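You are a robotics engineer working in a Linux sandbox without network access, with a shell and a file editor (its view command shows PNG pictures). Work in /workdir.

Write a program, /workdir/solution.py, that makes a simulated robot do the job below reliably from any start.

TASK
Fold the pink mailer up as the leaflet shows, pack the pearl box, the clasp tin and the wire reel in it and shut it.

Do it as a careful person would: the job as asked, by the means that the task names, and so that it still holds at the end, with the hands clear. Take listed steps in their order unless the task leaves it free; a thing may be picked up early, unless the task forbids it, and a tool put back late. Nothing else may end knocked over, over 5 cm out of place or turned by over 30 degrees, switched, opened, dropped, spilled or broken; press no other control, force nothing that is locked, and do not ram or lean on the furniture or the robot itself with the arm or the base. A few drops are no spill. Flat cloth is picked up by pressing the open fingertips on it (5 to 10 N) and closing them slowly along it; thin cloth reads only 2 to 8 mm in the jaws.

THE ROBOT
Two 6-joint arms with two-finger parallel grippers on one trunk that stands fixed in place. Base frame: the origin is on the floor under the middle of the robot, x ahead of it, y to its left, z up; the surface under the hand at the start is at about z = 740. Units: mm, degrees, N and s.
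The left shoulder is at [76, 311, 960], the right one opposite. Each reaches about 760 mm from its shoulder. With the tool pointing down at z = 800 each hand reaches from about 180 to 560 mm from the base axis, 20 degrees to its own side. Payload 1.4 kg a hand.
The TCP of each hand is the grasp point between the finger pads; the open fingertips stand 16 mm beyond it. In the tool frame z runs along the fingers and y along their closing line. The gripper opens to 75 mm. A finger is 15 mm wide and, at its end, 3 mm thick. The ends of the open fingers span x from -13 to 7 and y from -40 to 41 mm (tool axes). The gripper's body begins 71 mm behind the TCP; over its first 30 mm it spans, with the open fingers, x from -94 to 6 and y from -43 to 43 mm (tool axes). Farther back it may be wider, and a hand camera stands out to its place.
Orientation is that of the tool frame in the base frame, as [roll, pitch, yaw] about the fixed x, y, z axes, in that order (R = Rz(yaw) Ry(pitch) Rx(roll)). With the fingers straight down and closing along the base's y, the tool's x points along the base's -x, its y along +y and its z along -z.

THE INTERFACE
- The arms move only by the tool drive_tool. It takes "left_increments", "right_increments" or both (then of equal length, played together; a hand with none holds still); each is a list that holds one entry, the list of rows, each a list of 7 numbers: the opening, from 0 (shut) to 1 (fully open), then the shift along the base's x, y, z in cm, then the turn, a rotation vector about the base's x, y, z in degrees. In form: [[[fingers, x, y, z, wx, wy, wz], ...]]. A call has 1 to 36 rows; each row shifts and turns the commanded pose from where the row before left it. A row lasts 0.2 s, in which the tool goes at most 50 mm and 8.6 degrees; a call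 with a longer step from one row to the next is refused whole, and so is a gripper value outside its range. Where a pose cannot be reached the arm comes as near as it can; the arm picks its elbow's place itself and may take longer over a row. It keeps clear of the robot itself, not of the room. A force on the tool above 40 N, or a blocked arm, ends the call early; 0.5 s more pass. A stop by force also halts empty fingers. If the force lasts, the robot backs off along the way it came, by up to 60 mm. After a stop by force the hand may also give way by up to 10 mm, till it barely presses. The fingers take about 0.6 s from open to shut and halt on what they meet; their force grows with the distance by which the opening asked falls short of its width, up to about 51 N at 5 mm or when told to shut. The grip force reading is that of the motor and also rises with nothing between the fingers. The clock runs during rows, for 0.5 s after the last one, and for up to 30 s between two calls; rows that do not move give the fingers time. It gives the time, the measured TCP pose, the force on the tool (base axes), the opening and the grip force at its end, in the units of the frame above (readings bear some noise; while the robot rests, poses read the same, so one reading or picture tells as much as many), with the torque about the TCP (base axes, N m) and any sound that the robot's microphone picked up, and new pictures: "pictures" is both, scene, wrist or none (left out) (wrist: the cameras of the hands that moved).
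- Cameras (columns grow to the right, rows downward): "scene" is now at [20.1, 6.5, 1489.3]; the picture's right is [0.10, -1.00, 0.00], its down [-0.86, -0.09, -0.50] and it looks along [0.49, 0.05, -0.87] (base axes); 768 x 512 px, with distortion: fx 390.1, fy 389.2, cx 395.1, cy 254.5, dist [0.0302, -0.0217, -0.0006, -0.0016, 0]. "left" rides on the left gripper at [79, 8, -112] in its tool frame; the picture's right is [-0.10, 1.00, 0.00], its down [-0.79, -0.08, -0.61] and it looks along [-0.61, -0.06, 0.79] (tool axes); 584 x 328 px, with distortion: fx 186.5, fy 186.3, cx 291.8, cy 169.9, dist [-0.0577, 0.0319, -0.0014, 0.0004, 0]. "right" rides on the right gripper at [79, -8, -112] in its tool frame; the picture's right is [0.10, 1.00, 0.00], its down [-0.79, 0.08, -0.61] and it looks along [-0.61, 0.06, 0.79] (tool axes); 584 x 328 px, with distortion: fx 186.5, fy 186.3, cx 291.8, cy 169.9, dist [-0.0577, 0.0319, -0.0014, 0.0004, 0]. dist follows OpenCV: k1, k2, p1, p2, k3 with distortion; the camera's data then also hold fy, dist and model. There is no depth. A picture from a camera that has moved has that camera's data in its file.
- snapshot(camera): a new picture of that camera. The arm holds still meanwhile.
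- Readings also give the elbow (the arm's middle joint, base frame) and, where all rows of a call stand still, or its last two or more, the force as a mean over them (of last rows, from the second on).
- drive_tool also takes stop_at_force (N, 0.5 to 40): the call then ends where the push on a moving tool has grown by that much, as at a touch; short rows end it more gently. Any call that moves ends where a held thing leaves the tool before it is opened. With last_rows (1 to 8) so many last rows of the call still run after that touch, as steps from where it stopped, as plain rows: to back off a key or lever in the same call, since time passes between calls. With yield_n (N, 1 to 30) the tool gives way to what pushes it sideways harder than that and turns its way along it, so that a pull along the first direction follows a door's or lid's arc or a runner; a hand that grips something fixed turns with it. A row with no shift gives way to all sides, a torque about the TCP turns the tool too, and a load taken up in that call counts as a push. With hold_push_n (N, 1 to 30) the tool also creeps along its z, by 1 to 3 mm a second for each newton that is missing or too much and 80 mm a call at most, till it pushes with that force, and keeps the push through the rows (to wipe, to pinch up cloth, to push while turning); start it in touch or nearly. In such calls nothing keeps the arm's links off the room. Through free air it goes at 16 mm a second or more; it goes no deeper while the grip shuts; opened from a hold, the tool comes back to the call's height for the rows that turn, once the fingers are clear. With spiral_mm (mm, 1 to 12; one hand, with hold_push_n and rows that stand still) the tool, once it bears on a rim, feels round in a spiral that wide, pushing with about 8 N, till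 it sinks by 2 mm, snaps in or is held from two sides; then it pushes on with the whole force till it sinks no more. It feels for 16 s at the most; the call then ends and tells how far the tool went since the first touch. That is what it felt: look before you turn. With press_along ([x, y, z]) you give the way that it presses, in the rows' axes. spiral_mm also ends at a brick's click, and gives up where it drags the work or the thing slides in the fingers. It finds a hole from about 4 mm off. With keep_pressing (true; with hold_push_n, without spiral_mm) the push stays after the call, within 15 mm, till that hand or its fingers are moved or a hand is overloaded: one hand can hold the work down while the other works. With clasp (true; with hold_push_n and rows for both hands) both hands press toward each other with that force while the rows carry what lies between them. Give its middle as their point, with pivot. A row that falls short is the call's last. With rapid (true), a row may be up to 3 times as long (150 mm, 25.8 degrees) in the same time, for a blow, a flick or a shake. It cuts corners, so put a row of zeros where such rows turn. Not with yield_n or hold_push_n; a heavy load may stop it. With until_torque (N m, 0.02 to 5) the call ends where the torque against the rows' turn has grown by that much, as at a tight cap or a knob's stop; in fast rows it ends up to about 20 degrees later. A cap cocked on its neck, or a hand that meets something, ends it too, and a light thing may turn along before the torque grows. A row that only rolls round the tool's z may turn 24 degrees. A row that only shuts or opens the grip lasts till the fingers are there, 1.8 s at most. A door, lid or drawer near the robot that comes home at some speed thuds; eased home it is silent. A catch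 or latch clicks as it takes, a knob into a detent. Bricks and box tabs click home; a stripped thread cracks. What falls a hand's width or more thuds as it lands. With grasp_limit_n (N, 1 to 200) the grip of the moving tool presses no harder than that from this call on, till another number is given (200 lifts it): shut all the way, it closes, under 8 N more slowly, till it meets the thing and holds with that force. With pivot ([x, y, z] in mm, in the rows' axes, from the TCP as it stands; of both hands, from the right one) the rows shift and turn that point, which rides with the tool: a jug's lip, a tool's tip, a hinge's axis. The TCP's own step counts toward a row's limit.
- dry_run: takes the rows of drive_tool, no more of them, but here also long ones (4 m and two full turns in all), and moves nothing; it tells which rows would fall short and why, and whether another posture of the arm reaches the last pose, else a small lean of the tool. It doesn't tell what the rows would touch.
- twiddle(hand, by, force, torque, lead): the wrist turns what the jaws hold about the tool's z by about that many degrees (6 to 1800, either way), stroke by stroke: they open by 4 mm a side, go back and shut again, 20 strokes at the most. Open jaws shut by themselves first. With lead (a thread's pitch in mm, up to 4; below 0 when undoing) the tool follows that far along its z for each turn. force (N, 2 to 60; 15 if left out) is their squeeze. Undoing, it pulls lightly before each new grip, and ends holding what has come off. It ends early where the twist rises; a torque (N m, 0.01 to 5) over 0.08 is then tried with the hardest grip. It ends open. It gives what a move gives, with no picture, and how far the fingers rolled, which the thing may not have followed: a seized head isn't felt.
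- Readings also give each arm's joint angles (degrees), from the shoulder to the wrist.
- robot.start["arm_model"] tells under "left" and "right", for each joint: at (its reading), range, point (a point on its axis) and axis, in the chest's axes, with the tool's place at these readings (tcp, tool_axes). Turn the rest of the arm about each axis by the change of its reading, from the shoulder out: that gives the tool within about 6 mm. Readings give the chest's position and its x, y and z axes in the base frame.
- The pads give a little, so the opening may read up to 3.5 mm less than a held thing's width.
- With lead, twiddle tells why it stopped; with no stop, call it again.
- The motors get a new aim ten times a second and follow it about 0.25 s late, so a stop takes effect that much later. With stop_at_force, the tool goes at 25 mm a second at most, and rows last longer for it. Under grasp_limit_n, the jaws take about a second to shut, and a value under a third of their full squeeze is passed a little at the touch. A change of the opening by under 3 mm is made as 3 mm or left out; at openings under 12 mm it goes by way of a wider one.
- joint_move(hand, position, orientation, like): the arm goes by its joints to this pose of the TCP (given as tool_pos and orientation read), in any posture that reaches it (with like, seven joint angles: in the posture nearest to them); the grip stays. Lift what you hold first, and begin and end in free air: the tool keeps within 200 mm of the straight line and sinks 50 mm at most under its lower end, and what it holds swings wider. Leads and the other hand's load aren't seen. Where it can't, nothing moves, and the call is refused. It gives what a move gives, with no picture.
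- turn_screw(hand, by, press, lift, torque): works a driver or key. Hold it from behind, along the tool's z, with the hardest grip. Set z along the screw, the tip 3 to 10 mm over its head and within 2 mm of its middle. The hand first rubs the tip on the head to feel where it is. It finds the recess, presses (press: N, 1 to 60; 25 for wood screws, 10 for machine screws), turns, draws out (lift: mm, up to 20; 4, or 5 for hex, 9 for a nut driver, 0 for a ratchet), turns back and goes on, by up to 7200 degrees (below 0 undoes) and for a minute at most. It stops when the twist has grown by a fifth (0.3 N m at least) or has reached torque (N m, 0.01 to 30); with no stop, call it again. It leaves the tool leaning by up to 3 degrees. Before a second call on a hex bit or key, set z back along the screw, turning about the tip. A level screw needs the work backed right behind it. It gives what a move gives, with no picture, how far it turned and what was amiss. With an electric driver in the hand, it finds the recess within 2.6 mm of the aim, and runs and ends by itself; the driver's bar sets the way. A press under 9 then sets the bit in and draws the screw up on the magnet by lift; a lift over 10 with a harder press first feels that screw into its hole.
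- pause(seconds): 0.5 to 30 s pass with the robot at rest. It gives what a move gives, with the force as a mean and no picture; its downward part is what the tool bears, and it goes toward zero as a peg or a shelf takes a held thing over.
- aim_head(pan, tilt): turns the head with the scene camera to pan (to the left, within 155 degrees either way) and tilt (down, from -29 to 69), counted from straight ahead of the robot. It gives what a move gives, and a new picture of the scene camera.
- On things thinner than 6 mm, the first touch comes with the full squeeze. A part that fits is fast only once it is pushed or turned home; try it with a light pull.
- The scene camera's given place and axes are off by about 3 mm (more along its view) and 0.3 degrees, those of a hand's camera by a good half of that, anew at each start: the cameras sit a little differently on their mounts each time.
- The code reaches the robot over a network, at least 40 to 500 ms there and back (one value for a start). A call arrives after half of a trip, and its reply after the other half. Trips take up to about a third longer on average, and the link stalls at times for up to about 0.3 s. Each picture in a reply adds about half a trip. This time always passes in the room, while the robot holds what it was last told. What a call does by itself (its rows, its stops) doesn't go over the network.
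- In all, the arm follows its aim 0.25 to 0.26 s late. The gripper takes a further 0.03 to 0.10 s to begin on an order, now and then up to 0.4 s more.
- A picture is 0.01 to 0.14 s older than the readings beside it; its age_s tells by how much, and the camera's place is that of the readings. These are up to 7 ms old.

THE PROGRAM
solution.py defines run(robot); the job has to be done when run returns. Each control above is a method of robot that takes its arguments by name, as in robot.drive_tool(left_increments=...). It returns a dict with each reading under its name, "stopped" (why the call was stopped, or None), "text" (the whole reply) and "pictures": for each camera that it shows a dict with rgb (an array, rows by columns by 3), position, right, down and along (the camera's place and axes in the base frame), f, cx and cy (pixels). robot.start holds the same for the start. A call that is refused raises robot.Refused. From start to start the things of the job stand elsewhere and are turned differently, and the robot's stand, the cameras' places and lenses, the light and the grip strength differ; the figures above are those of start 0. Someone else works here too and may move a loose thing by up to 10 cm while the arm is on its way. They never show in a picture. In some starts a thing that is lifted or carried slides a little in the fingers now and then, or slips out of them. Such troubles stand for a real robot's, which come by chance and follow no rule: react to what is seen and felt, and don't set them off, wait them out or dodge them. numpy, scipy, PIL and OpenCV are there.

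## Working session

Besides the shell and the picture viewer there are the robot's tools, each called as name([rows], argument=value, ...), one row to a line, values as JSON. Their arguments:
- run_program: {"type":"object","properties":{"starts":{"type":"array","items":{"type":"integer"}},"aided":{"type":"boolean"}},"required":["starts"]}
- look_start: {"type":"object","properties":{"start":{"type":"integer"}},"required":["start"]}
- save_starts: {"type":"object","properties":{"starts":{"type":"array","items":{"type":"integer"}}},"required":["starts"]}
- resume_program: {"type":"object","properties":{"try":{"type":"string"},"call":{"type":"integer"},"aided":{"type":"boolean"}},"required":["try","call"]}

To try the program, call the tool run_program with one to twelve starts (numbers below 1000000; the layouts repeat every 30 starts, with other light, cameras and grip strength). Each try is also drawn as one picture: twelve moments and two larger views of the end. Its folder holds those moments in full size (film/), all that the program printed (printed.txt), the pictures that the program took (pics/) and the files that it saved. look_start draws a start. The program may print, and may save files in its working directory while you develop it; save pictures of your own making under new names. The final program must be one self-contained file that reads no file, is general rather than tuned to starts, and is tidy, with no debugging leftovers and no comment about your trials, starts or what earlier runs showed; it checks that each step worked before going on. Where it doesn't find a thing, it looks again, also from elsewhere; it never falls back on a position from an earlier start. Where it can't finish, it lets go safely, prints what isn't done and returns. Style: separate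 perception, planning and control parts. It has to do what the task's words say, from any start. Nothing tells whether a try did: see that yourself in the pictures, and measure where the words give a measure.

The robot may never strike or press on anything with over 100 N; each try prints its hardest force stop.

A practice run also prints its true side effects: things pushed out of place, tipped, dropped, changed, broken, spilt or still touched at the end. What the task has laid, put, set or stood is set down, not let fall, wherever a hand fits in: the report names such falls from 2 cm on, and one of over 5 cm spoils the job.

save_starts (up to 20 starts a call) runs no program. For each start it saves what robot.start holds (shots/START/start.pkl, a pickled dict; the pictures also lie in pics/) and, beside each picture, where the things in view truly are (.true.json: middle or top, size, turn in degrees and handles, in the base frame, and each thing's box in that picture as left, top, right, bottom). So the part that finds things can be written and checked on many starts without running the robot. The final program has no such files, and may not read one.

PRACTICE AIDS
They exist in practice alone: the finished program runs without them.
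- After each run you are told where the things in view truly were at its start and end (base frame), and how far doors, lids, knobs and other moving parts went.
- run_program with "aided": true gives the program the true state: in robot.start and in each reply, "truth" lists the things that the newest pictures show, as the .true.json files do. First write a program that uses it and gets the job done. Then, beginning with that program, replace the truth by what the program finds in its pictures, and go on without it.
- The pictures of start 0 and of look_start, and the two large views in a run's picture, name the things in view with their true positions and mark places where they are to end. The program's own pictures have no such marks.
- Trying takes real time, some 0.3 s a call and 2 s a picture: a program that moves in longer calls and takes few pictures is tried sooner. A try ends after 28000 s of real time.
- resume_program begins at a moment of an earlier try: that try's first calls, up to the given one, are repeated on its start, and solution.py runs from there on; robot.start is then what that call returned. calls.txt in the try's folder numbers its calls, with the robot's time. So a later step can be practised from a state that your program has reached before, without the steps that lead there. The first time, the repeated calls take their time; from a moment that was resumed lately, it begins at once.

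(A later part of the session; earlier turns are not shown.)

```bash
cd /workdir && cat src/f_control.py
```

```text
# ======================================================================================
# Control
# ======================================================================================

class Hand:
    """State of one arm: what it was last told and what it last read."""

    MOST_LAG, MOST_TWIST = 90.0, 17.0    # aimed farther off than this, an arm counts as blocked

    def __init__(self, side, reply):
        self.side = side
        self.model = ArmModel(side)
        self.read(reply)
        self.aim, self.trim = self.q.copy(), np.zeros(6)
        self.goal = Goal(self.tip, self.gap)

    def read(self, reply):
        orientation = Rotation.from_euler("xyz", reply[self.side + "_orientation"], degrees=True)
        self.tcp = Pose(vec(*reply[self.side + "_tool_pos"]), orientation.as_matrix())
        self.q = self.model.read_joints(self.tcp)
        self.gap = min(reply[self.side + "_finger_gap"], FULL_GAP)
        self.force = -vec(*reply[self.side + "_force"])

    @property
    def tip(self):
        return self.model.tip(self.q - UNSEEN_FLEX * (self.aim - self.q))

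    def forget_aim(self):
        """After a stop the robot goes on from where it stands, not from where it was sent."""
        self.aim = self.q.copy()
        self.trim = np.zeros(6)
        self.goal = Goal(self.tip, self.goal.gap)

    def strain(self, q, aim):
        """The lag of an arm at q behind an aim, as a share of what is allowed."""
        lag = self.model.read_tcp(q).inverse() @ self.model.read_tcp(aim)
        return max(np.linalg.norm(lag.p) / self.MOST_LAG, np.linalg.norm(turn_vector(lag.R)) / self.MOST_TWIST)

    def aim_for(self, goal):
        q = self.model.joints(goal.pose)
        wind_up = (1 + UNSEEN_FLEX) * self.model.wind_up(q, goal.force, goal.pose.apply(goal.contact))
        return np.clip(q + wind_up / max(1.0, self.strain(q, q + wind_up)), JOINT_LOW + 2, JOINT_HIGH - 2)


class Motion:
    """Moves the two soft arms along goals for their true fingertips."""

    ROW_TIME, MAX_ROWS = 0.2, 36

    def __init__(self, robot):
        self.robot = robot
        self.hands = {side: Hand(side, robot.start) for side in SIDES}
        self.reply = robot.start

    def __getitem__(self, side):
        return self.hands[side]

    def _rows(self, hand, aims):
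        """Rows of drive_tool that lead through these (joint aim, gap) pairs."""
        rows, before = [], hand.model.read_tcp(hand.aim)
        for q, gap in aims:
            after = hand.model.read_tcp(q)
            shift, spin = after.p - before.p, turn_vector(after.R @ before.R.T)
            parts = int(max(np.linalg.norm(shift) / 48, np.linalg.norm(spin) / 8.4)) + 1
            rows += [[float(v) for v in (gap / FULL_GAP, *shift / parts / 10, *spin / parts)]] * parts
            before = after
        return rows

    def _play(self, aims, rest=0, **options):
        rows = {side: self._rows(self[side], aims[side]) for side in aims}
        count = max(len(r) for r in rows.values()) + rest
        for side, r in rows.items():
            r += [[r[-1][0]] + [0.0] * 6] * (count - len(r))
            self[side].aim = aims[side][-1][0]
        for first in range(0, count, self.MAX_ROWS):
            self.reply = self.robot.drive_tool(
                **{side + "_increments": [r[first:first + self.MAX_ROWS]] for side, r in rows.items()},
                **options)
            for hand in self.hands.values():
                hand.read(self.reply)
            if self.reply["stopped"] or "short" in self.reply["text"]:
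                for side in SIDES if self.reply["stopped"] else rows:
                    self[side].forget_aim()
                raise Setback(self.reply["stopped"] or "a pose is out of reach")

    def move(self, paths, speed=120.0, rest=0, keep_trim=False, **options):
        """Leads the hands along straight lines through lists of goals, in step with each other."""
        aims = {side: [] for side in paths}
        for index in range(max(len(goals) for goals in paths.values())):
            legs = {side: (self[side].goal, goals[min(index, len(goals) - 1)])
                    for side, goals in paths.items()}
            length = max(max(np.linalg.norm(b.pose.p - a.pose.p),
                             3 * np.linalg.norm(turn_vector(b.pose.R @ a.pose.R.T)),
                             3 * np.linalg.norm(b.force - a.force)) for a, b in legs.values())
            count = int(length / (speed * self.ROW_TIME)) + 1
            for side, (a, b) in legs.items():
                aims[side] += [(self[side].aim_for(a.towards(b, (k + 1) / count)), b.gap)
                               for k in range(count)]
                self[side].goal = b
        for side, path in aims.items():
            hand, old_trim = self[side], self[side].trim
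            if not keep_trim:
                last_leg = path[-1][0] - (path[-3][0] if len(path) > 2 else hand.aim - old_trim)
                hand.trim = JOINT_FRICTION * np.tanh(last_leg / 0.5)
            aims[side] = [(q + old_trim + (hand.trim - old_trim) * (k + 1) / len(path), gap)
                          for k, (q, gap) in enumerate(path)]
        self._play(aims, rest, **options)

    def travel(self, goals, **options):
        """Takes the hands through free air to one goal each, joint by joint."""
        for _ in range(3):
            self._swing(goals, **options)
            astray = [side for side in goals if np.abs(self[side].aim - self[side].q).max() > 1.2]
            for side in astray:
                self[side].forget_aim()
            if not astray:
                return

    def _swing(self, goals, **options):
        ends = {side: self[side].aim_for(goal) for side, goal in goals.items()}
        count = int(max(np.linalg.norm((ends[side] - self[side].aim) * vec(1.4, 1.4, 1.3, 1.2, 1, 1))
                        for side in goals) / 7) + 2
        shares = np.linspace(0, 1, count + 1)[1:]
        shares = (shares + shares ** 2 * (3 - 2 * shares)) / 2
        aims = {}
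        for side, goal in goals.items():
            hand, way = self[side], ends[side] - self[side].aim
            hand.goal, hand.trim = goal, JOINT_FRICTION * np.tanh(way / 0.5)
            aims[side] = [(hand.aim + s * (way + hand.trim), goal.gap) for s in shares]
        self._play(aims, **options)

    def settle(self, *sides, tolerance=1.2, tries=3, ignore=None):
        """Trims the aims till the fingertips are at their goals, but for the direction `ignore`."""
        for _ in range(tries):
            aims = {}
            for side in sides:
                hand = self[side]
                tip, goal = hand.tip, hand.goal.pose
                miss, twist = goal.p - tip.p, turn_vector(goal.R @ tip.R.T)
                if ignore is not None:
                    miss = miss - ignore * (miss @ ignore)
                step = hand.model.joints(Pose(tip.p + miss, goal.R)) - hand.model.joints(tip)
                step /= max(1.0, np.abs(step).max() / 4)
                if (max(np.linalg.norm(miss), np.linalg.norm(twist)) > tolerance
                        and hand.strain(hand.q, hand.aim + step) < 1.06):
                    hand.trim = hand.trim + step
                    aims[side] = [(hand.aim + step / 2, hand.goal.gap), (hand.aim + step, hand.goal.gap)]
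            if not aims:
                return
            self._play(aims)

    def land(self, side, goal):
        """Goes the last bit from where the hand truly is, making up for its sag."""
        hand = self[side]
        hand.goal = replace(hand.goal, pose=hand.tip)
        hand.trim = hand.aim - hand.aim_for(hand.goal)
        self.move({side: [goal]}, speed=30, keep_trim=True)

    def set_gap(self, gaps, limit=None):
        """Opens or shuts the fingers where the hands stand, and waits for them."""
        for side, gap in gaps.items():
            self[side].goal = replace(self[side].goal, gap=gap)
        options = {} if limit is None else {"grasp_limit_n": limit}
        self._play({side: [(self[side].aim, gap)] for side, gap in gaps.items()}, rest=3, **options)


class Hands:
    """Both hands at work on the mailer, with goals given in its frame."""

    STUCK = 22.0

    def __init__(self, motion):
        self.motion, self.frame, self.hold = motion, WORK_PLACE, None

    def tip(self, side):
        return self.frame.inverse() @ self.motion[side].tip

    def move_both(self, paths, **options):
        self.motion.move({side: [goal.seen_from(self.frame) for goal in goals]
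                          for side, goals in paths.items()}, **options)

    def move(self, side, goals, **options):
        self.move_both({side: goals}, **options)

    def travel(self, goals):
        self.motion.travel({side: goal.seen_from(self.frame) for side, goal in goals.items()})

    def approach(self, side, way, tolerance=2.0):
        """Travels to the first goal of a way and follows the rest of it."""
        self.travel({side: way[0]})
        self.move(side, way[1:])
        self.motion.settle(side, tolerance=tolerance)

    def rest(self, place, sides=SIDES):
        """Takes to their resting places those hands that are not there yet."""
        goals = {side: place(side) for side in sides
                 if np.linalg.norm(self.motion[side].tip.p - place(side).pose.p) > 20}
        if goals:
            self.motion.travel(goals)

    def press_down(self, hold):
        """Lands the hand that hovers at the start of the hold's way."""
        self.move(hold.side, hold.way[1:])
        self.motion.settle(hold.side, tolerance=2)
        self.hold = hold
        self.move(hold.side, [hold.goal.shifted(z=-1), hold.goal], speed=80, keep_trim=True)

    def push(self, goals, **options):
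        """Moves the free hand, with the holding one braced against its force, unless it sticks."""
        holder, side = self.hold.side, OTHER[self.hold.side]
        for part in np.array_split(goals, (len(goals) + 2) // 3):
            self.move_both({side: part, holder: [bracing(self.hold, goal) for goal in part]}, **options)
            if np.linalg.norm(self.tip(side).p - part[-1].pose.p) > self.STUCK:
                raise Setback("the card does not give way")

    def let_go(self):
        hold, self.hold = self.hold, None
        slack = Goal(Pose(self.tip(hold.side).p, hold.goal.pose.R))
        self.move(hold.side, [slack, slack.opened(hold.way[-1].gap)], speed=100, rest=2)
        self.move(hold.side, hold.way[::-1], speed=100)

    def withdraw(self):
        """After a setback: eases off, draws the hands back the way that they point, and rests them."""
        holder = self.hold and self.hold.side
        for side in sorted(SIDES, key=lambda s: s == holder):
            hand = self.motion[side]
            slack = Goal(hand.tip, min(FULL_GAP, hand.gap + 14) * (hand.gap > 1))
            with suppress(Setback):
                if side == holder:
                    self.let_go()
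                elif np.linalg.norm(slack.pose.p - self.frame.p) < 400:
                    self.motion.move({side: [slack]}, rest=2)
                    self.motion.move({side: [slack.backed(25).shifted(z=5), slack.backed(75).shifted(z=30)]})
            with suppress(Setback):
                self.rest(gate, [side])
```

```bash
cd /workdir && cat src/g_job.py
```

```text
# ======================================================================================
# The job
# ======================================================================================

class Job:
    """The steps of the job. Each is checked with the cameras and repeated if it has not worked."""

    def __init__(self, robot):
        self.robot = robot
        self.motion = Motion(robot)
        self.hands = Hands(self.motion)
        self.eyes = Eyes(robot, self.motion.hands)
        self.packers = {}

    def steps(self):
        return [("finding the mailer and the three things", self.survey),
                ("clearing the space for the blank", self.clear_space),
                ("laying the blank square", self.lay_square),
                ("lifting the flaps off the table", self.lift_flaps),
                ("folding the back wall up", self.fold_back_wall),
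                ("folding the front wall up", self.fold_front_wall),
                ("folding the four ears in", self.fold_ears),
                ("rolling and locking the left side wall", lambda: self.lock_side(LEFT)),
                ("rolling and locking the right side wall", lambda: self.lock_side(RIGHT)),
                ("packing the three things", self.pack),
                ("shutting the lid", self.shut)]

    # ---- Looking and checking -------------------------------------------------------

    @property
    def mailer(self):
        return self.eyes.mailer

    @property
    def angles(self):
        return self.eyes.mailer.angles

    def look(self, expected=None, cameras=SIDES):
        self.eyes.look(expected, cameras)
        self.hands.frame = self.mailer.frame

    def confirm(self):
        """With a hand about to touch the mailer: makes sure that it has not been moved meanwhile."""
        if self.eyes.mailer_has_moved():
            raise Setback("the mailer has been moved")

    def work(self, action, expected, done, trouble, cameras=SIDES, tries=3):
        """Repeats an action, and a look at the creases that it should change, till it is done."""
        for _ in range(tries):
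            try:
                action()
            except Setback:
                self.hands.withdraw()
            self.look(expected, cameras)
            if done():
                return
        raise Failure(trouble)

    def unchanged(self, *creases):
        return {name: self.angles[name] for name in creases}

    def survey(self):
        self.eyes.turn_head()
        for place in (clear_of_table, gate, clear_of_table):
            self.hands.rest(place)
            if self.eyes.survey():
                break
        else:
            raise Failure("the flat mailer is not to be seen")
        self.calibrate(FIRST_VIEWS)
        self.find(self.eyes.items)

    def calibrate(self, views):
        """Shows the blank to the hand cameras from several sides, to learn how the arms truly stand."""
        for _ in range(3):
            sightings = []
            for view in views:
                with suppress(Setback):
                    self.motion.travel({side: viewpoint(side, view) for side in SIDES}, rest=2, pictures="wrist")
                    sightings += [self.eyes.mailer_sight(side, self.motion.reply) for side in SIDES]
            self.hands.rest(clear_of_table)
            before = self.mailer.frame
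            self.look()
            if apart(before, self.mailer.frame) < 3:
                self.eyes.calibrate([self.eyes.mailer_sight(Eyes.SCENE)] + sightings)
                self.hands.frame = self.mailer.frame
                return
        raise Failure("the blank does not lie still")

    def find(self, items):
        """Looks for the items with one camera after another, and from other places, till all are seen."""
        for place, pan in ((clear_of_table, 0), (gate, 0), (clear_of_table, 25), (gate, -25)):
            self.hands.rest(place)
            if pan:
                self.eyes.turn_head(pan)
            for camera in (Eyes.SCENE,) + SIDES:
                items = items and self.eyes.spot(camera, items)
            if pan:
                self.eyes.turn_head()
            if not items:
                return
        raise Failure("not to be seen: " + ", ".join(item.name for item in items))

    # ---- Moving the items -----------------------------------------------------------

    def pick(self, side, item, planner):
        """Takes an item off the table, after one more look at it from just above."""
        grasp = planner(self.motion[side].model, item)
        if grasp is None:
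            raise Setback("the item is out of reach")
        self.motion.travel({side: Goal(grasp.pose, OPEN_GAP).shifted(z=70)})
        before = item.pose
        if self.eyes.spot(side, [item]) or np.linalg.norm(item.pose.p - before.p) > 15:
            raise Setback("the item has been moved")
        goal = Goal(grasp.pose.shifted(item.pose.p - before.p), OPEN_GAP)
        self.motion.move({side: [goal.shifted(z=22)]})
        self.motion.land(side, goal)
        self.motion.set_gap({side: 0}, limit=30)
        self.motion.move({side: [goal.opened(0).shifted(z=45)]})
        self.check_grip(side, item)

    def holds(self, side, item):
        return abs(self.motion[side].gap - item.width + 2) < 6

    def check_grip(self, side, item):
        if not self.holds(side, item):
            raise Setback("the item is not in the jaws")

    def set_down(self, side, item, spot):
        """Sets the held item on the table, pointing away from the arm's foot."""
        hand = self.motion[side]
        heading = heading_from(hand.model, spot)
        elevation = np.degrees(np.arcsin(-hand.goal.pose.R[2, 2]))
        goal = Goal(around_item(spot, pointing(heading, elevation), TABLE_Z))
        self.motion.travel({side: goal.shifted(z=45)})
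        self.check_grip(side, item)
        self.motion.move({side: [goal.shifted(z=16)]})
        self.motion.land(side, goal.shifted(z=1))
        self.motion.set_gap({side: OPEN_GAP})
        self.motion.move({side: [goal.opened(OPEN_GAP).shifted(z=70)]})
        item.pose = on_table(*spot[:2], heading)

    def break_off(self, side, item):
        """After a setback with an item: puts it back if it is still held, and looks for it."""
        with suppress(Setback):
            self.motion.move({side: [Goal(self.motion[side].tip, self.motion[side].goal.gap).shifted(z=50)]})
            if self.holds(side, item):
                self.set_down(side, item, item.pose.p)
        self.find([item])

    def park(self, item, area):
        """Sees to it that an item lies outside the area, and so that it can be taken for packing."""
        side = self.packers[item.name]
        model, others = self.motion[side].model, [other for other in self.eyes.items if other is not item]
        for _ in range(6):
            grasp = plan_packing_grasp(model, item)
            if room_from(area, item.pose.p) > 35 and grasp and grasp.cost < 25:
                return
            spot = plan_parking(model, item, others, area, self.eyes.table)
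            if spot is None:
                break
            try:
                self.pick(side, item, plan_grasp)
                self.set_down(side, item, spot)
                self.find([item])
            except Setback:
                self.break_off(side, item)
        raise Failure(f"the {item.name} cannot be moved out of the way")

    def clear_space(self):
        self.packers = packing_hands(self.eyes.items)
        for item in self.eyes.items:
            self.park(item, working_area(self.mailer, self.eyes.table))

    def is_packed(self, item):
        x, y, _ = self.mailer.frame.inverse().apply(item.pose.p)
        return abs(x) < HALF_WIDTH - 15 and abs(y) < HALF_DEPTH - 10

    def put_in(self, side, item):
        way = packing_way(side, item)
        self.hands.travel({side: way[0]})
        self.check_grip(side, item)
        self.confirm()
        self.hands.move(side, way[1:-1], speed=90)
        self.motion.land(side, way[-1].seen_from(self.mailer.frame))
        self.check_grip(side, item)
        gap = self.motion[side].gap + 9
        self.motion.set_gap({side: gap})
        item.pose = on_table(*self.mailer.frame.apply(way[-1].pose.p)[:2], yaw_of(self.mailer.frame) + 90)
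        self.hands.move(side, [goal.opened(gap) for goal in way[-3:0:-1]])
        self.hands.rest(gate)
        self.eyes.spot(Eyes.SCENE, [item])

    def pack(self):
        for item in self.eyes.items:
            side = self.packers[item.name]
            for _ in range(6):
                if self.is_packed(item):
                    break
                try:
                    if plan_packing_grasp(self.motion[side].model, item) is None:
                        self.park(item, working_area(self.mailer, self.eyes.table))
                    self.pick(side, item, plan_packing_grasp)
                    self.put_in(side, item)
                except Setback:
                    self.break_off(side, item)
                    self.hands.rest(gate)
                    self.look()
            if not self.is_packed(item):
                raise Failure(f"the {item.name} is not in the box")

    # ---- Moving the mailer ----------------------------------------------------------

    def slide(self, place, tolerance=12):
        """Drags the mailer by two flat panels till it lies at the place."""
        models = {side: self.motion[side].model for side in SIDES}
        for _ in range(12):
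            target = short_of_leaflet(self.mailer, place, self.eyes.table)
            if apart(self.mailer.frame, target) < tolerance:
                return
            tracks = plan_slide(models, self.mailer, target, self.eyes.table)
            if tracks is None:
                break
            try:
                self.drag(tracks)
            except Setback:
                self.hands.withdraw()
            self.hands.rest(clear_of_table)
            self.look()
        raise Failure("the mailer cannot be slid into place")

    def drag(self, tracks):
        starts = {side: Goal(poses[0]) for side, poses in tracks.items()}
        self.motion.travel({side: start.shifted(z=70) for side, start in starts.items()})
        self.confirm()
        self.motion.move({side: [start.shifted(z=6)] for side, start in starts.items()})
        self.motion.settle(*SIDES, tolerance=2)
        self.motion.move({side: dragging(poses) for side, poses in tracks.items()}, speed=70, keep_trim=True)
        ends = {side: Goal(Pose(self.motion[side].tip.p, start.pose.R)) for side, start in starts.items()}
        self.motion.move({side: [end.pushing(-5 * EZ), end.shifted(z=5), end.shifted(z=70)]
                          for side, end in ends.items()}, speed=80)

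    def bring_to(self, place, tolerance=16):
        """Brings the mailer back to a place, by its front wall if that stands."""
        if self.angles["front wall"] < 70:
            self.slide(place, tolerance)
        elif apart(self.mailer.frame, place) > tolerance:
            self.take_front_wall(LEFT if self.mailer.frame.p[1] > place.p[1] else RIGHT, place)
            self.hands.let_go()
            self.hands.rest(gate)
            self.look()

    def lay_square(self):
        self.slide(square_place(self.eyes.table))
        self.calibrate(CLOSE_VIEWS)

    def hold_down(self, hold):
        self.hands.travel({hold.side: hold.way[0]})
        self.confirm()
        self.hands.press_down(hold)

    def finish(self, side):
        """Takes the working hand away, and then the holding one."""
        self.hands.rest(gate, [side])
        self.hands.let_go()
        self.hands.rest(gate)

    # ---- Folding --------------------------------------------------------------------

    def lift_flaps(self):
        for pinch in (FRONT_PINCH, *HEM_PINCHES):
            self.lift_flap(pinch, square_place(self.eyes.table), 18 if pinch is FRONT_PINCH else 30)

    def lift_flap(self, pinch, place, tolerance):
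        def action():
            self.slide(place, tolerance)
            self.pinch_up(pinch)

        self.work(action, {pinch.name: 17}, lambda: self.angles[pinch.name] > 12,
                  f"the {pinch.name} stays flat", [pinch.side], tries=4)

    def pinch_up(self, pinch):
        side, hand = pinch.side, self.motion[pinch.side]
        self.hands.rest(clear_of_table, [OTHER[side]])
        self.hands.travel({side: pinch.start().shifted(z=60)})
        self.confirm()
        landed = self.seat_pinch(pinch)
        width = hand.gap + 2
        with suppress(Setback):
            self.hands.move(side, [pinch.swung(landed, angle, width) for angle in pinch.SWING],
                            keep_trim=True, speed=70, rest=15)
        self.hands.move(side, pinch.release(landed, width, min(FULL_GAP, hand.gap + 12)), keep_trim=True, speed=80)

    def seat_pinch(self, pinch):
        """Shuts the jaws on the flap's edge; their gap shows if the inner one is behind the crease."""
        side, hand, inward = pinch.side, self.motion[pinch.side], 0.0
        for tries_left in (2, 1, 0):
            start = pinch.start(inward)
            self.hands.move(side, [start.shifted(z=10)])
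            self.motion.settle(side)
            self.hands.move(side, pinch.landing(start), speed=60, keep_trim=True)
            landed = self.hands.tip(side)
            shut = pinch.swung(landed, 0, pinch.span, share=0.8)
            self.hands.move(side, [replace(shut, gap=pinch.gap), shut], keep_trim=True, rest=5, grasp_limit_n=8)
            behind = hand.gap + 1.5 - pinch.panel.length
            if not (-4 < behind < 3.5 and tries_left):
                return landed
            self.hands.move(side, [Goal(landed, pinch.gap)], keep_trim=True, rest=3)
            inward += min(4, pinch.BEHIND - behind)

    def fold_back_wall(self):
        self.work(self.lift_back_wall, {"back wall": 52, "lid": 3, "right lid wing": 0},
                  lambda: self.angles["back wall"] > 38, "the back wall does not rise")
        expected = {"back wall": 84, "lid": 0, "left back ear": -9, "right back ear": -9}
        self.work(self.tip_back_wall, {**expected, **self.unchanged("right lid wing")},
                  lambda: self.angles["back wall"] > 76, "the back wall does not stay up")

    def lift_back_wall(self, top=102):
        """Raises the back wall by the lid's wing, far enough for a finger to get behind it."""
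        place = lifting_place(self.eyes.table)
        if self.angles["back wall"] < 8 and self.angles["right lid wing"] < 12:
            self.lift_flap(WING_PINCH, place, 14)
        self.slide(place, 30)
        self.hands.rest(clear_of_table)
        self.hold_down(LIFT_HOLD)
        rest, sprung = max(0, self.angles["back wall"]), 0.55 * top
        start = lifting(rest, max(self.angles["right lid wing"] + 8, 33 - rest), 26)
        self.hands.approach(RIGHT, [start.shifted(45, 0, 60), start.shifted(40, 0, 3)], 1.5)
        self.hands.move(RIGHT, [start], speed=50, keep_trim=True)
        self.motion.set_gap({RIGHT: 0}, limit=200)
        self.hands.push([lifting(angle, rest=rest) for angle in np.linspace(rest, top, 10)[1:]], speed=70)
        self.motion.settle(RIGHT, tolerance=2)
        self.robot.pause(seconds=5)
        free = lifting(sprung, 3, 24)
        self.hands.push([lifting(angle, rest=sprung) for angle in (90, 75)]
                        + [free.opened(0), free, free.backed(50)], speed=70)
        self.finish(RIGHT)

    def tip_back_wall(self, top=150):
        """Bends the back wall far forward, from where it springs back upright."""
        self.bring_to(WORK_PLACE, 12)
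        self.hands.rest(gate)
        self.hold_down(BACK_HOLD)
        rest = self.angles["back wall"]
        start, end = behind_back_wall(rest - 13, rest), behind_back_wall(75, 88)
        self.hands.approach(RIGHT, [start.shifted(95, -5, 15), start])
        self.hands.move(RIGHT, [behind_back_wall(angle, rest) for angle in np.linspace(rest, top, 10)], speed=60)
        self.motion.settle(RIGHT)
        self.robot.pause(seconds=8)
        self.hands.move(RIGHT, [behind_back_wall(angle, 88) for angle in (135, 120, 105, 90)]
                        + [end, end.shifted(100, 0, 15)], speed=80)
        self.finish(RIGHT)

    def fold_front_wall(self):
        self.work(self.lift_front_wall, {"front wall": 42, **self.unchanged("back wall", "lid")},
                  lambda: self.angles["front wall"] > 33, "the front wall does not rise", tries=4)
        expected = {"front wall": 86, "left front ear": -14, "right front ear": -14}
        self.work(self.tip_front_wall, {**expected, **self.unchanged("back wall", "lid")},
                  lambda: self.angles["front wall"] > 72, "the front wall does not stay up")

    def lift_front_wall(self, top=75):
        """Raises the front wall by its edge, far enough for a fingertip to get under it."""
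        self.bring_to(WORK_PLACE)
        self.hold_down(FRONT_HOLD)
        rest = self.angles["front wall"]
        start = on_front_edge(rest, rest).shifted(y=-14)
        self.hands.approach(RIGHT, [start.shifted(z=70), start], 1.5)
        self.hands.push([on_front_edge(angle, rest, 2.5) for angle in np.linspace(rest, top, 7)], speed=50)
        self.robot.pause(seconds=3)
        end = on_front_edge(top - 20, rest)
        self.hands.push([end, end.shifted(0, -22, -4), end.shifted(20, -25, 60)], speed=80)
        self.finish(RIGHT)

    def tip_front_wall(self, top=148):
        """Bends the front wall far inward, from where it springs back upright."""
        self.bring_to(WORK_PLACE)
        self.hold_down(FRONT_HOLD)
        rest = self.angles["front wall"]
        arc = [under_front_wall(angle, rest) for angle in (30, 45, 60, 75, 90, 105, 120, 135, 143, top)
               if angle > rest - 20]
        start = arc[0].shifted(y=-24)
        self.hands.approach(RIGHT, [start.shifted(30, 5, 75), start.shifted(z=25), start])
        self.hands.push(arc, speed=60)
        self.motion.settle(RIGHT)
        self.robot.pause(seconds=6)
        end = under_front_wall(80, 90)
        self.hands.push([under_front_wall(angle, 88) for angle in (135, 120, 105, 90)]
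                        + [end.shifted(y=-15), end.shifted(40, -15, 60)], speed=80)
        self.finish(RIGHT)

    def open_ears(self, side):
        return [end for end in (BACK, FRONT) if self.angles[f"{side} {end} ear"] < 72]

    def fold_ears(self):
        for side in SIDES:
            expected = {f"{side} {end} ear": 86 for end in (BACK, FRONT)}
            self.work(lambda: self.turn_ears_in(side), {**expected, **self.unchanged("back wall", "front wall", "lid")},
                      lambda: not self.open_ears(side), f"the {side} ears do not stay in")

    def turn_ears_in(self, side, top=152):
        self.bring_to(WORK_PLACE)
        self.hold_down(SIDE_HOLDS[OTHER[side]])
        s = SIGN[side]
        for end in self.open_ears(side):
            wall = self.angles[end + " wall"]
            start = behind_ear(side, end, wall, min(self.angles[f"{side} {end} ear"] - 20, -30))
            done = behind_ear(side, end, wall, 70, 90)
            self.hands.approach(side, [start.shifted(s * 50, 0, 60), start.shifted(s * 25, 0, 8), start])
            self.hands.push([behind_ear(side, end, wall, angle) for angle in (0, 20, 45, 70, 90, 110, 130, 140, top)],
                            speed=60)
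            self.motion.settle(side, ignore=EZ)
            self.robot.pause(seconds=4)
            self.hands.push([behind_ear(side, end, wall, angle, 90) for angle in (130, 110, 90)]
                            + [done, done.shifted(s * 70, -20, 50)], speed=80)
        self.finish(side)

    def lock_side(self, side):
        hem = {name: angle for name, angle in locked_side(side).items() if "ear" not in name}
        expected = {**hem, "back wall": 90, "front wall": 90, **self.unchanged("lid", side + " lid wing")}
        self.work(lambda: self.roll_side(side), expected,
                  lambda: self.angles[side + " outer wall"] > 80 and sum(self.angles[name] for name in hem) > 245,
                  f"the {side} side wall does not lock")
        self.eyes.mailer = self.mailer.folded(locked_side(side))

    def roll_side(self, side):
        self.bring_to(WORK_PLACE)
        self.hold_down(SIDE_HOLDS[OTHER[side]])
        for end in (BACK, FRONT):
            if self.angles[end + " wall"] < 85:
                self.right_wall(side, end)
        if self.angles[side + " lid wing"] > 8:
            self.flatten_wing(side)
        *way, under = roll_entry(side)
        self.hands.approach(side, way, 1.2)
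        self.hands.move(side, [under], speed=40, keep_trim=True)
        self.hands.push([rolling(side, *stage) for stage in ROLL_STAGES] + [rolled(side)], speed=50)
        self.motion.set_gap({side: 0}, limit=200)
        self.motion.set_gap({side: 30})
        self.hands.move(side, [rolled(side).opened(30).backed(70), on_wall_top(side, 85), on_wall_top(side, 71)])
        self.motion.settle(side, tolerance=2)
        self.hands.move(side, [on_wall_top(side, 66), on_wall_top(side, 66, 14)], speed=50, keep_trim=True)
        self.hands.move(side, [on_wall_top(side, 68), on_wall_top(side, 110)])
        self.finish(side)

    def right_wall(self, side, end):
        """Nudges a wall upright, so that its ear lies where the side wall will close over it."""
        s, start, done = SIGN[side], righting(side, end, 52), righting(side, end, 80)
        way_in, way_out = {BACK: ((s * 70, -15, 25), [(s * 90, 0, 20), (s * 120, -90, 20)]),
                           FRONT: ((s * 20, -10, 60), [(s * 20, -10, 60)])}[end]
        self.hands.approach(side, [start.shifted(*way_in), start])
        self.hands.push([righting(side, end, angle) for angle in (70, 94)], speed=50)
        self.motion.settle(side)
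        self.hands.push([done] + [done.shifted(*offset) for offset in way_out])

    def flatten_wing(self, side):
        """Bends a wing back out of the way of the hand that rolls the side wall."""
        self.hands.travel({side: before_wing(side, 45).backed(50)})
        self.hands.move(side, [before_wing(side, angle) for angle in (45, 15, -18)], speed=60)
        self.motion.settle(side, tolerance=2)
        self.robot.pause(seconds=2)
        self.hands.move(side, [before_wing(side, 20), before_wing(side, 20).backed(70)])

    # ---- Shutting -------------------------------------------------------------------

    def shut(self):
        wings = [side + " lid wing" for side in SIDES]
        self.look(self.unchanged("lid", "tuck", *wings))
        self.work(self.curl_tuck, {"lid": -3, "tuck": 53}, lambda: self.angles["tuck"] > 42, "the tuck stays straight")
        self.work(self.lower_wings_in, {"lid": 32, "tuck": 64, **dict.fromkeys(wings, 87)},
                  lambda: lid_lean(self.mailer) > 26 and min(self.angles[name] for name in wings) > 76,
                  "the lid's wings do not stay inside")
        self.work(self.tuck_in, {"lid": 63, "tuck": 105},
                  lambda: lid_lean(self.mailer) > 52 and self.angles["tuck"] > 85, "the tuck does not go in")
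        self.work(self.press_lid, {"lid": 90, "tuck": 88}, lambda: lid_lean(self.mailer) > 85, "the lid does not stay shut")
        self.hands.rest(clear_of_table)

    def take_front_wall(self, side, place):
        """Takes the box by its front wall, slides it to the place and holds it there."""
        open_grip = front_wall_grip(side, 36)
        self.hands.travel({side: open_grip.backed(70)})
        self.confirm()
        self.hands.move(side, [open_grip])
        self.motion.settle(side)
        self.motion.set_gap({side: 0}, limit=200)
        hold = Hold(side, front_wall_grip(side).pushing(-9 * EZ), [open_grip.backed(70), open_grip])
        self.hands.hold, self.hands.frame = hold, place
        self.hands.move(side, [front_wall_grip(side)], speed=60)
        self.motion.settle(side)
        self.hands.move(side, [hold.goal], keep_trim=True)
        shift = place @ self.mailer.frame.inverse()
        for item in filter(self.is_packed, self.eyes.items):
            item.pose = shift @ item.pose
        self.eyes.mailer = self.mailer.placed(place)
        self.look()

    def curl_tuck(self, top=116, lean=-25):
        """Gives the tuck a set, with the lid leaning back so that it keeps none itself."""
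        self.take_front_wall(LEFT, SHUTTING_PLACE)
        start = curling(lid_lean(self.mailer), self.angles["tuck"], 36)
        self.hands.approach(RIGHT, [start.backed(80), start], 1.2)
        self.motion.set_gap({RIGHT: 0}, limit=200)
        self.hands.push([curling(lean * share, top * share, loaded=True) for share in np.linspace(0, 1, 8)[1:]], speed=70)
        self.motion.settle(RIGHT, tolerance=2)
        self.robot.pause(seconds=3)
        way_back = [curling(*stage) for stage in ((0.8 * lean, 0.8 * top), (-10, 72), (5, 62), (14, 56), (4, 47), (3, 50))]
        self.hands.push(way_back + [way_back[-1].opened(30), way_back[-1].opened(30).backed(85)], speed=70)
        self.finish(RIGHT)

    def lower_wings_in(self, low=36):
        """Both hands fold the wings in and lower the lid by them; then a fingertip takes it on down."""
        def both(wing, lean, **options):
            return {side: wing_grip(side, wing, lean, **options) for side in SIDES}

        def follow(stages, speed):
            self.hands.move_both({side: [stage[side] for stage in stages] for side in SIDES}, speed=speed)
            self.motion.settle(*SIDES, tolerance=1.5)

        lean = lid_lean(self.mailer)
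        starts = {side: wing_grip(side, self.angles[side + " lid wing"], lean, 36) for side in SIDES}
        self.hands.travel({side: start.backed(70) for side, start in starts.items()})
        self.confirm()
        follow([starts], 120)
        self.motion.set_gap(dict.fromkeys(SIDES, 0), limit=200)
        first = min(self.angles[side + " lid wing"] for side in SIDES)
        follow([both(wing, lean, down=1) for wing in np.linspace(first, 92, 7)[1:]], 70)
        follow([both(91, angle, down=1.5) for angle in np.linspace(lean, low, 4)[1:]], 50)
        self.hands.move(LEFT, [wing_grip(LEFT, 91, low, down=2.5)], keep_trim=True)
        self.leave_wing(RIGHT, low)
        self.look({"lid": 30, **self.unchanged("tuck"), "left lid wing": 90, "right lid wing": 87}, [RIGHT])
        ridge = on_ridge(lid_lean(self.mailer), self.angles["tuck"])
        self.hands.approach(RIGHT, [ridge.shifted(70, -10, 30), ridge.shifted(z=22), ridge.shifted(z=7)], 1.2)
        self.hands.move(RIGHT, [ridge.pushing(-3 * EZ)], speed=30, keep_trim=True)
        self.leave_wing(LEFT, low)
        self.hands.move(RIGHT, [on_ridge(angle, 56, 3) for angle in (40, 46, 52)], speed=30, keep_trim=True, rest=15)
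        self.hands.move(RIGHT, [on_ridge(52, 56), on_ridge(46, 56).shifted(z=4), on_ridge(36, 56).shifted(z=25)], speed=25)
        self.hands.rest(gate)

    def leave_wing(self, side, lean):
        slack = wing_grip(side, 90, lean)
        self.hands.move(side, [slack, slack.opened(12)], rest=2, keep_trim=True)
        out = slack.opened(12).backed(28)
        self.hands.move(side, [out, out.shifted(SIGN[side] * 45, 0, 25)], speed=60)
        self.hands.rest(gate, [side])

    def tuck_in(self):
        lean, tuck = lid_lean(self.mailer), self.angles["tuck"]
        start = astride_ridge(lean, tuck, wide=True)
        self.hands.approach(RIGHT, [start.shifted(70, -10, 40), start.shifted(z=35), start.shifted(z=8)], 1.2)
        stages = tucking(lean, tuck)
        for stage in stages:
            self.hands.move(RIGHT, [stage], speed=30, keep_trim=True, grasp_limit_n=200)
        free = stages[-1].opened(stages[-1].gap + 14)
        self.hands.move(RIGHT, [free, free.shifted(z=55)], speed=60)
        self.hands.rest(gate)

    def press_lid(self):
        start = on_lid(lid_lean(self.mailer))
        self.hands.approach(RIGHT, [start.shifted(60, -10, 45), start.shifted(z=35), start.shifted(z=8)])
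        self.hands.move(RIGHT, [on_lid(*stage) for stage in ((max(lid_lean(self.mailer), 72), 2), (82, 3), (92, 6), (92, 12))],
                        speed=30, keep_trim=True, rest=20)
        self.hands.move(RIGHT, [on_lid(92), on_lid(90).shifted(z=50)], speed=30)
        self.hands.rest(gate)


def run(robot):
    job = Job(robot)
    steps = job.steps()
    for index, (_, step) in enumerate(steps):
        try:
            step()
        except (Failure, Setback, robot.Refused) as trouble:
            with suppress(robot.Refused):
                job.hands.withdraw()
            print(f"Stopped: {trouble}. Not done: " + "; ".join(name for name, _ in steps[index:]) + ".")
            return
    print("The mailer is folded, packed and shut.")
```

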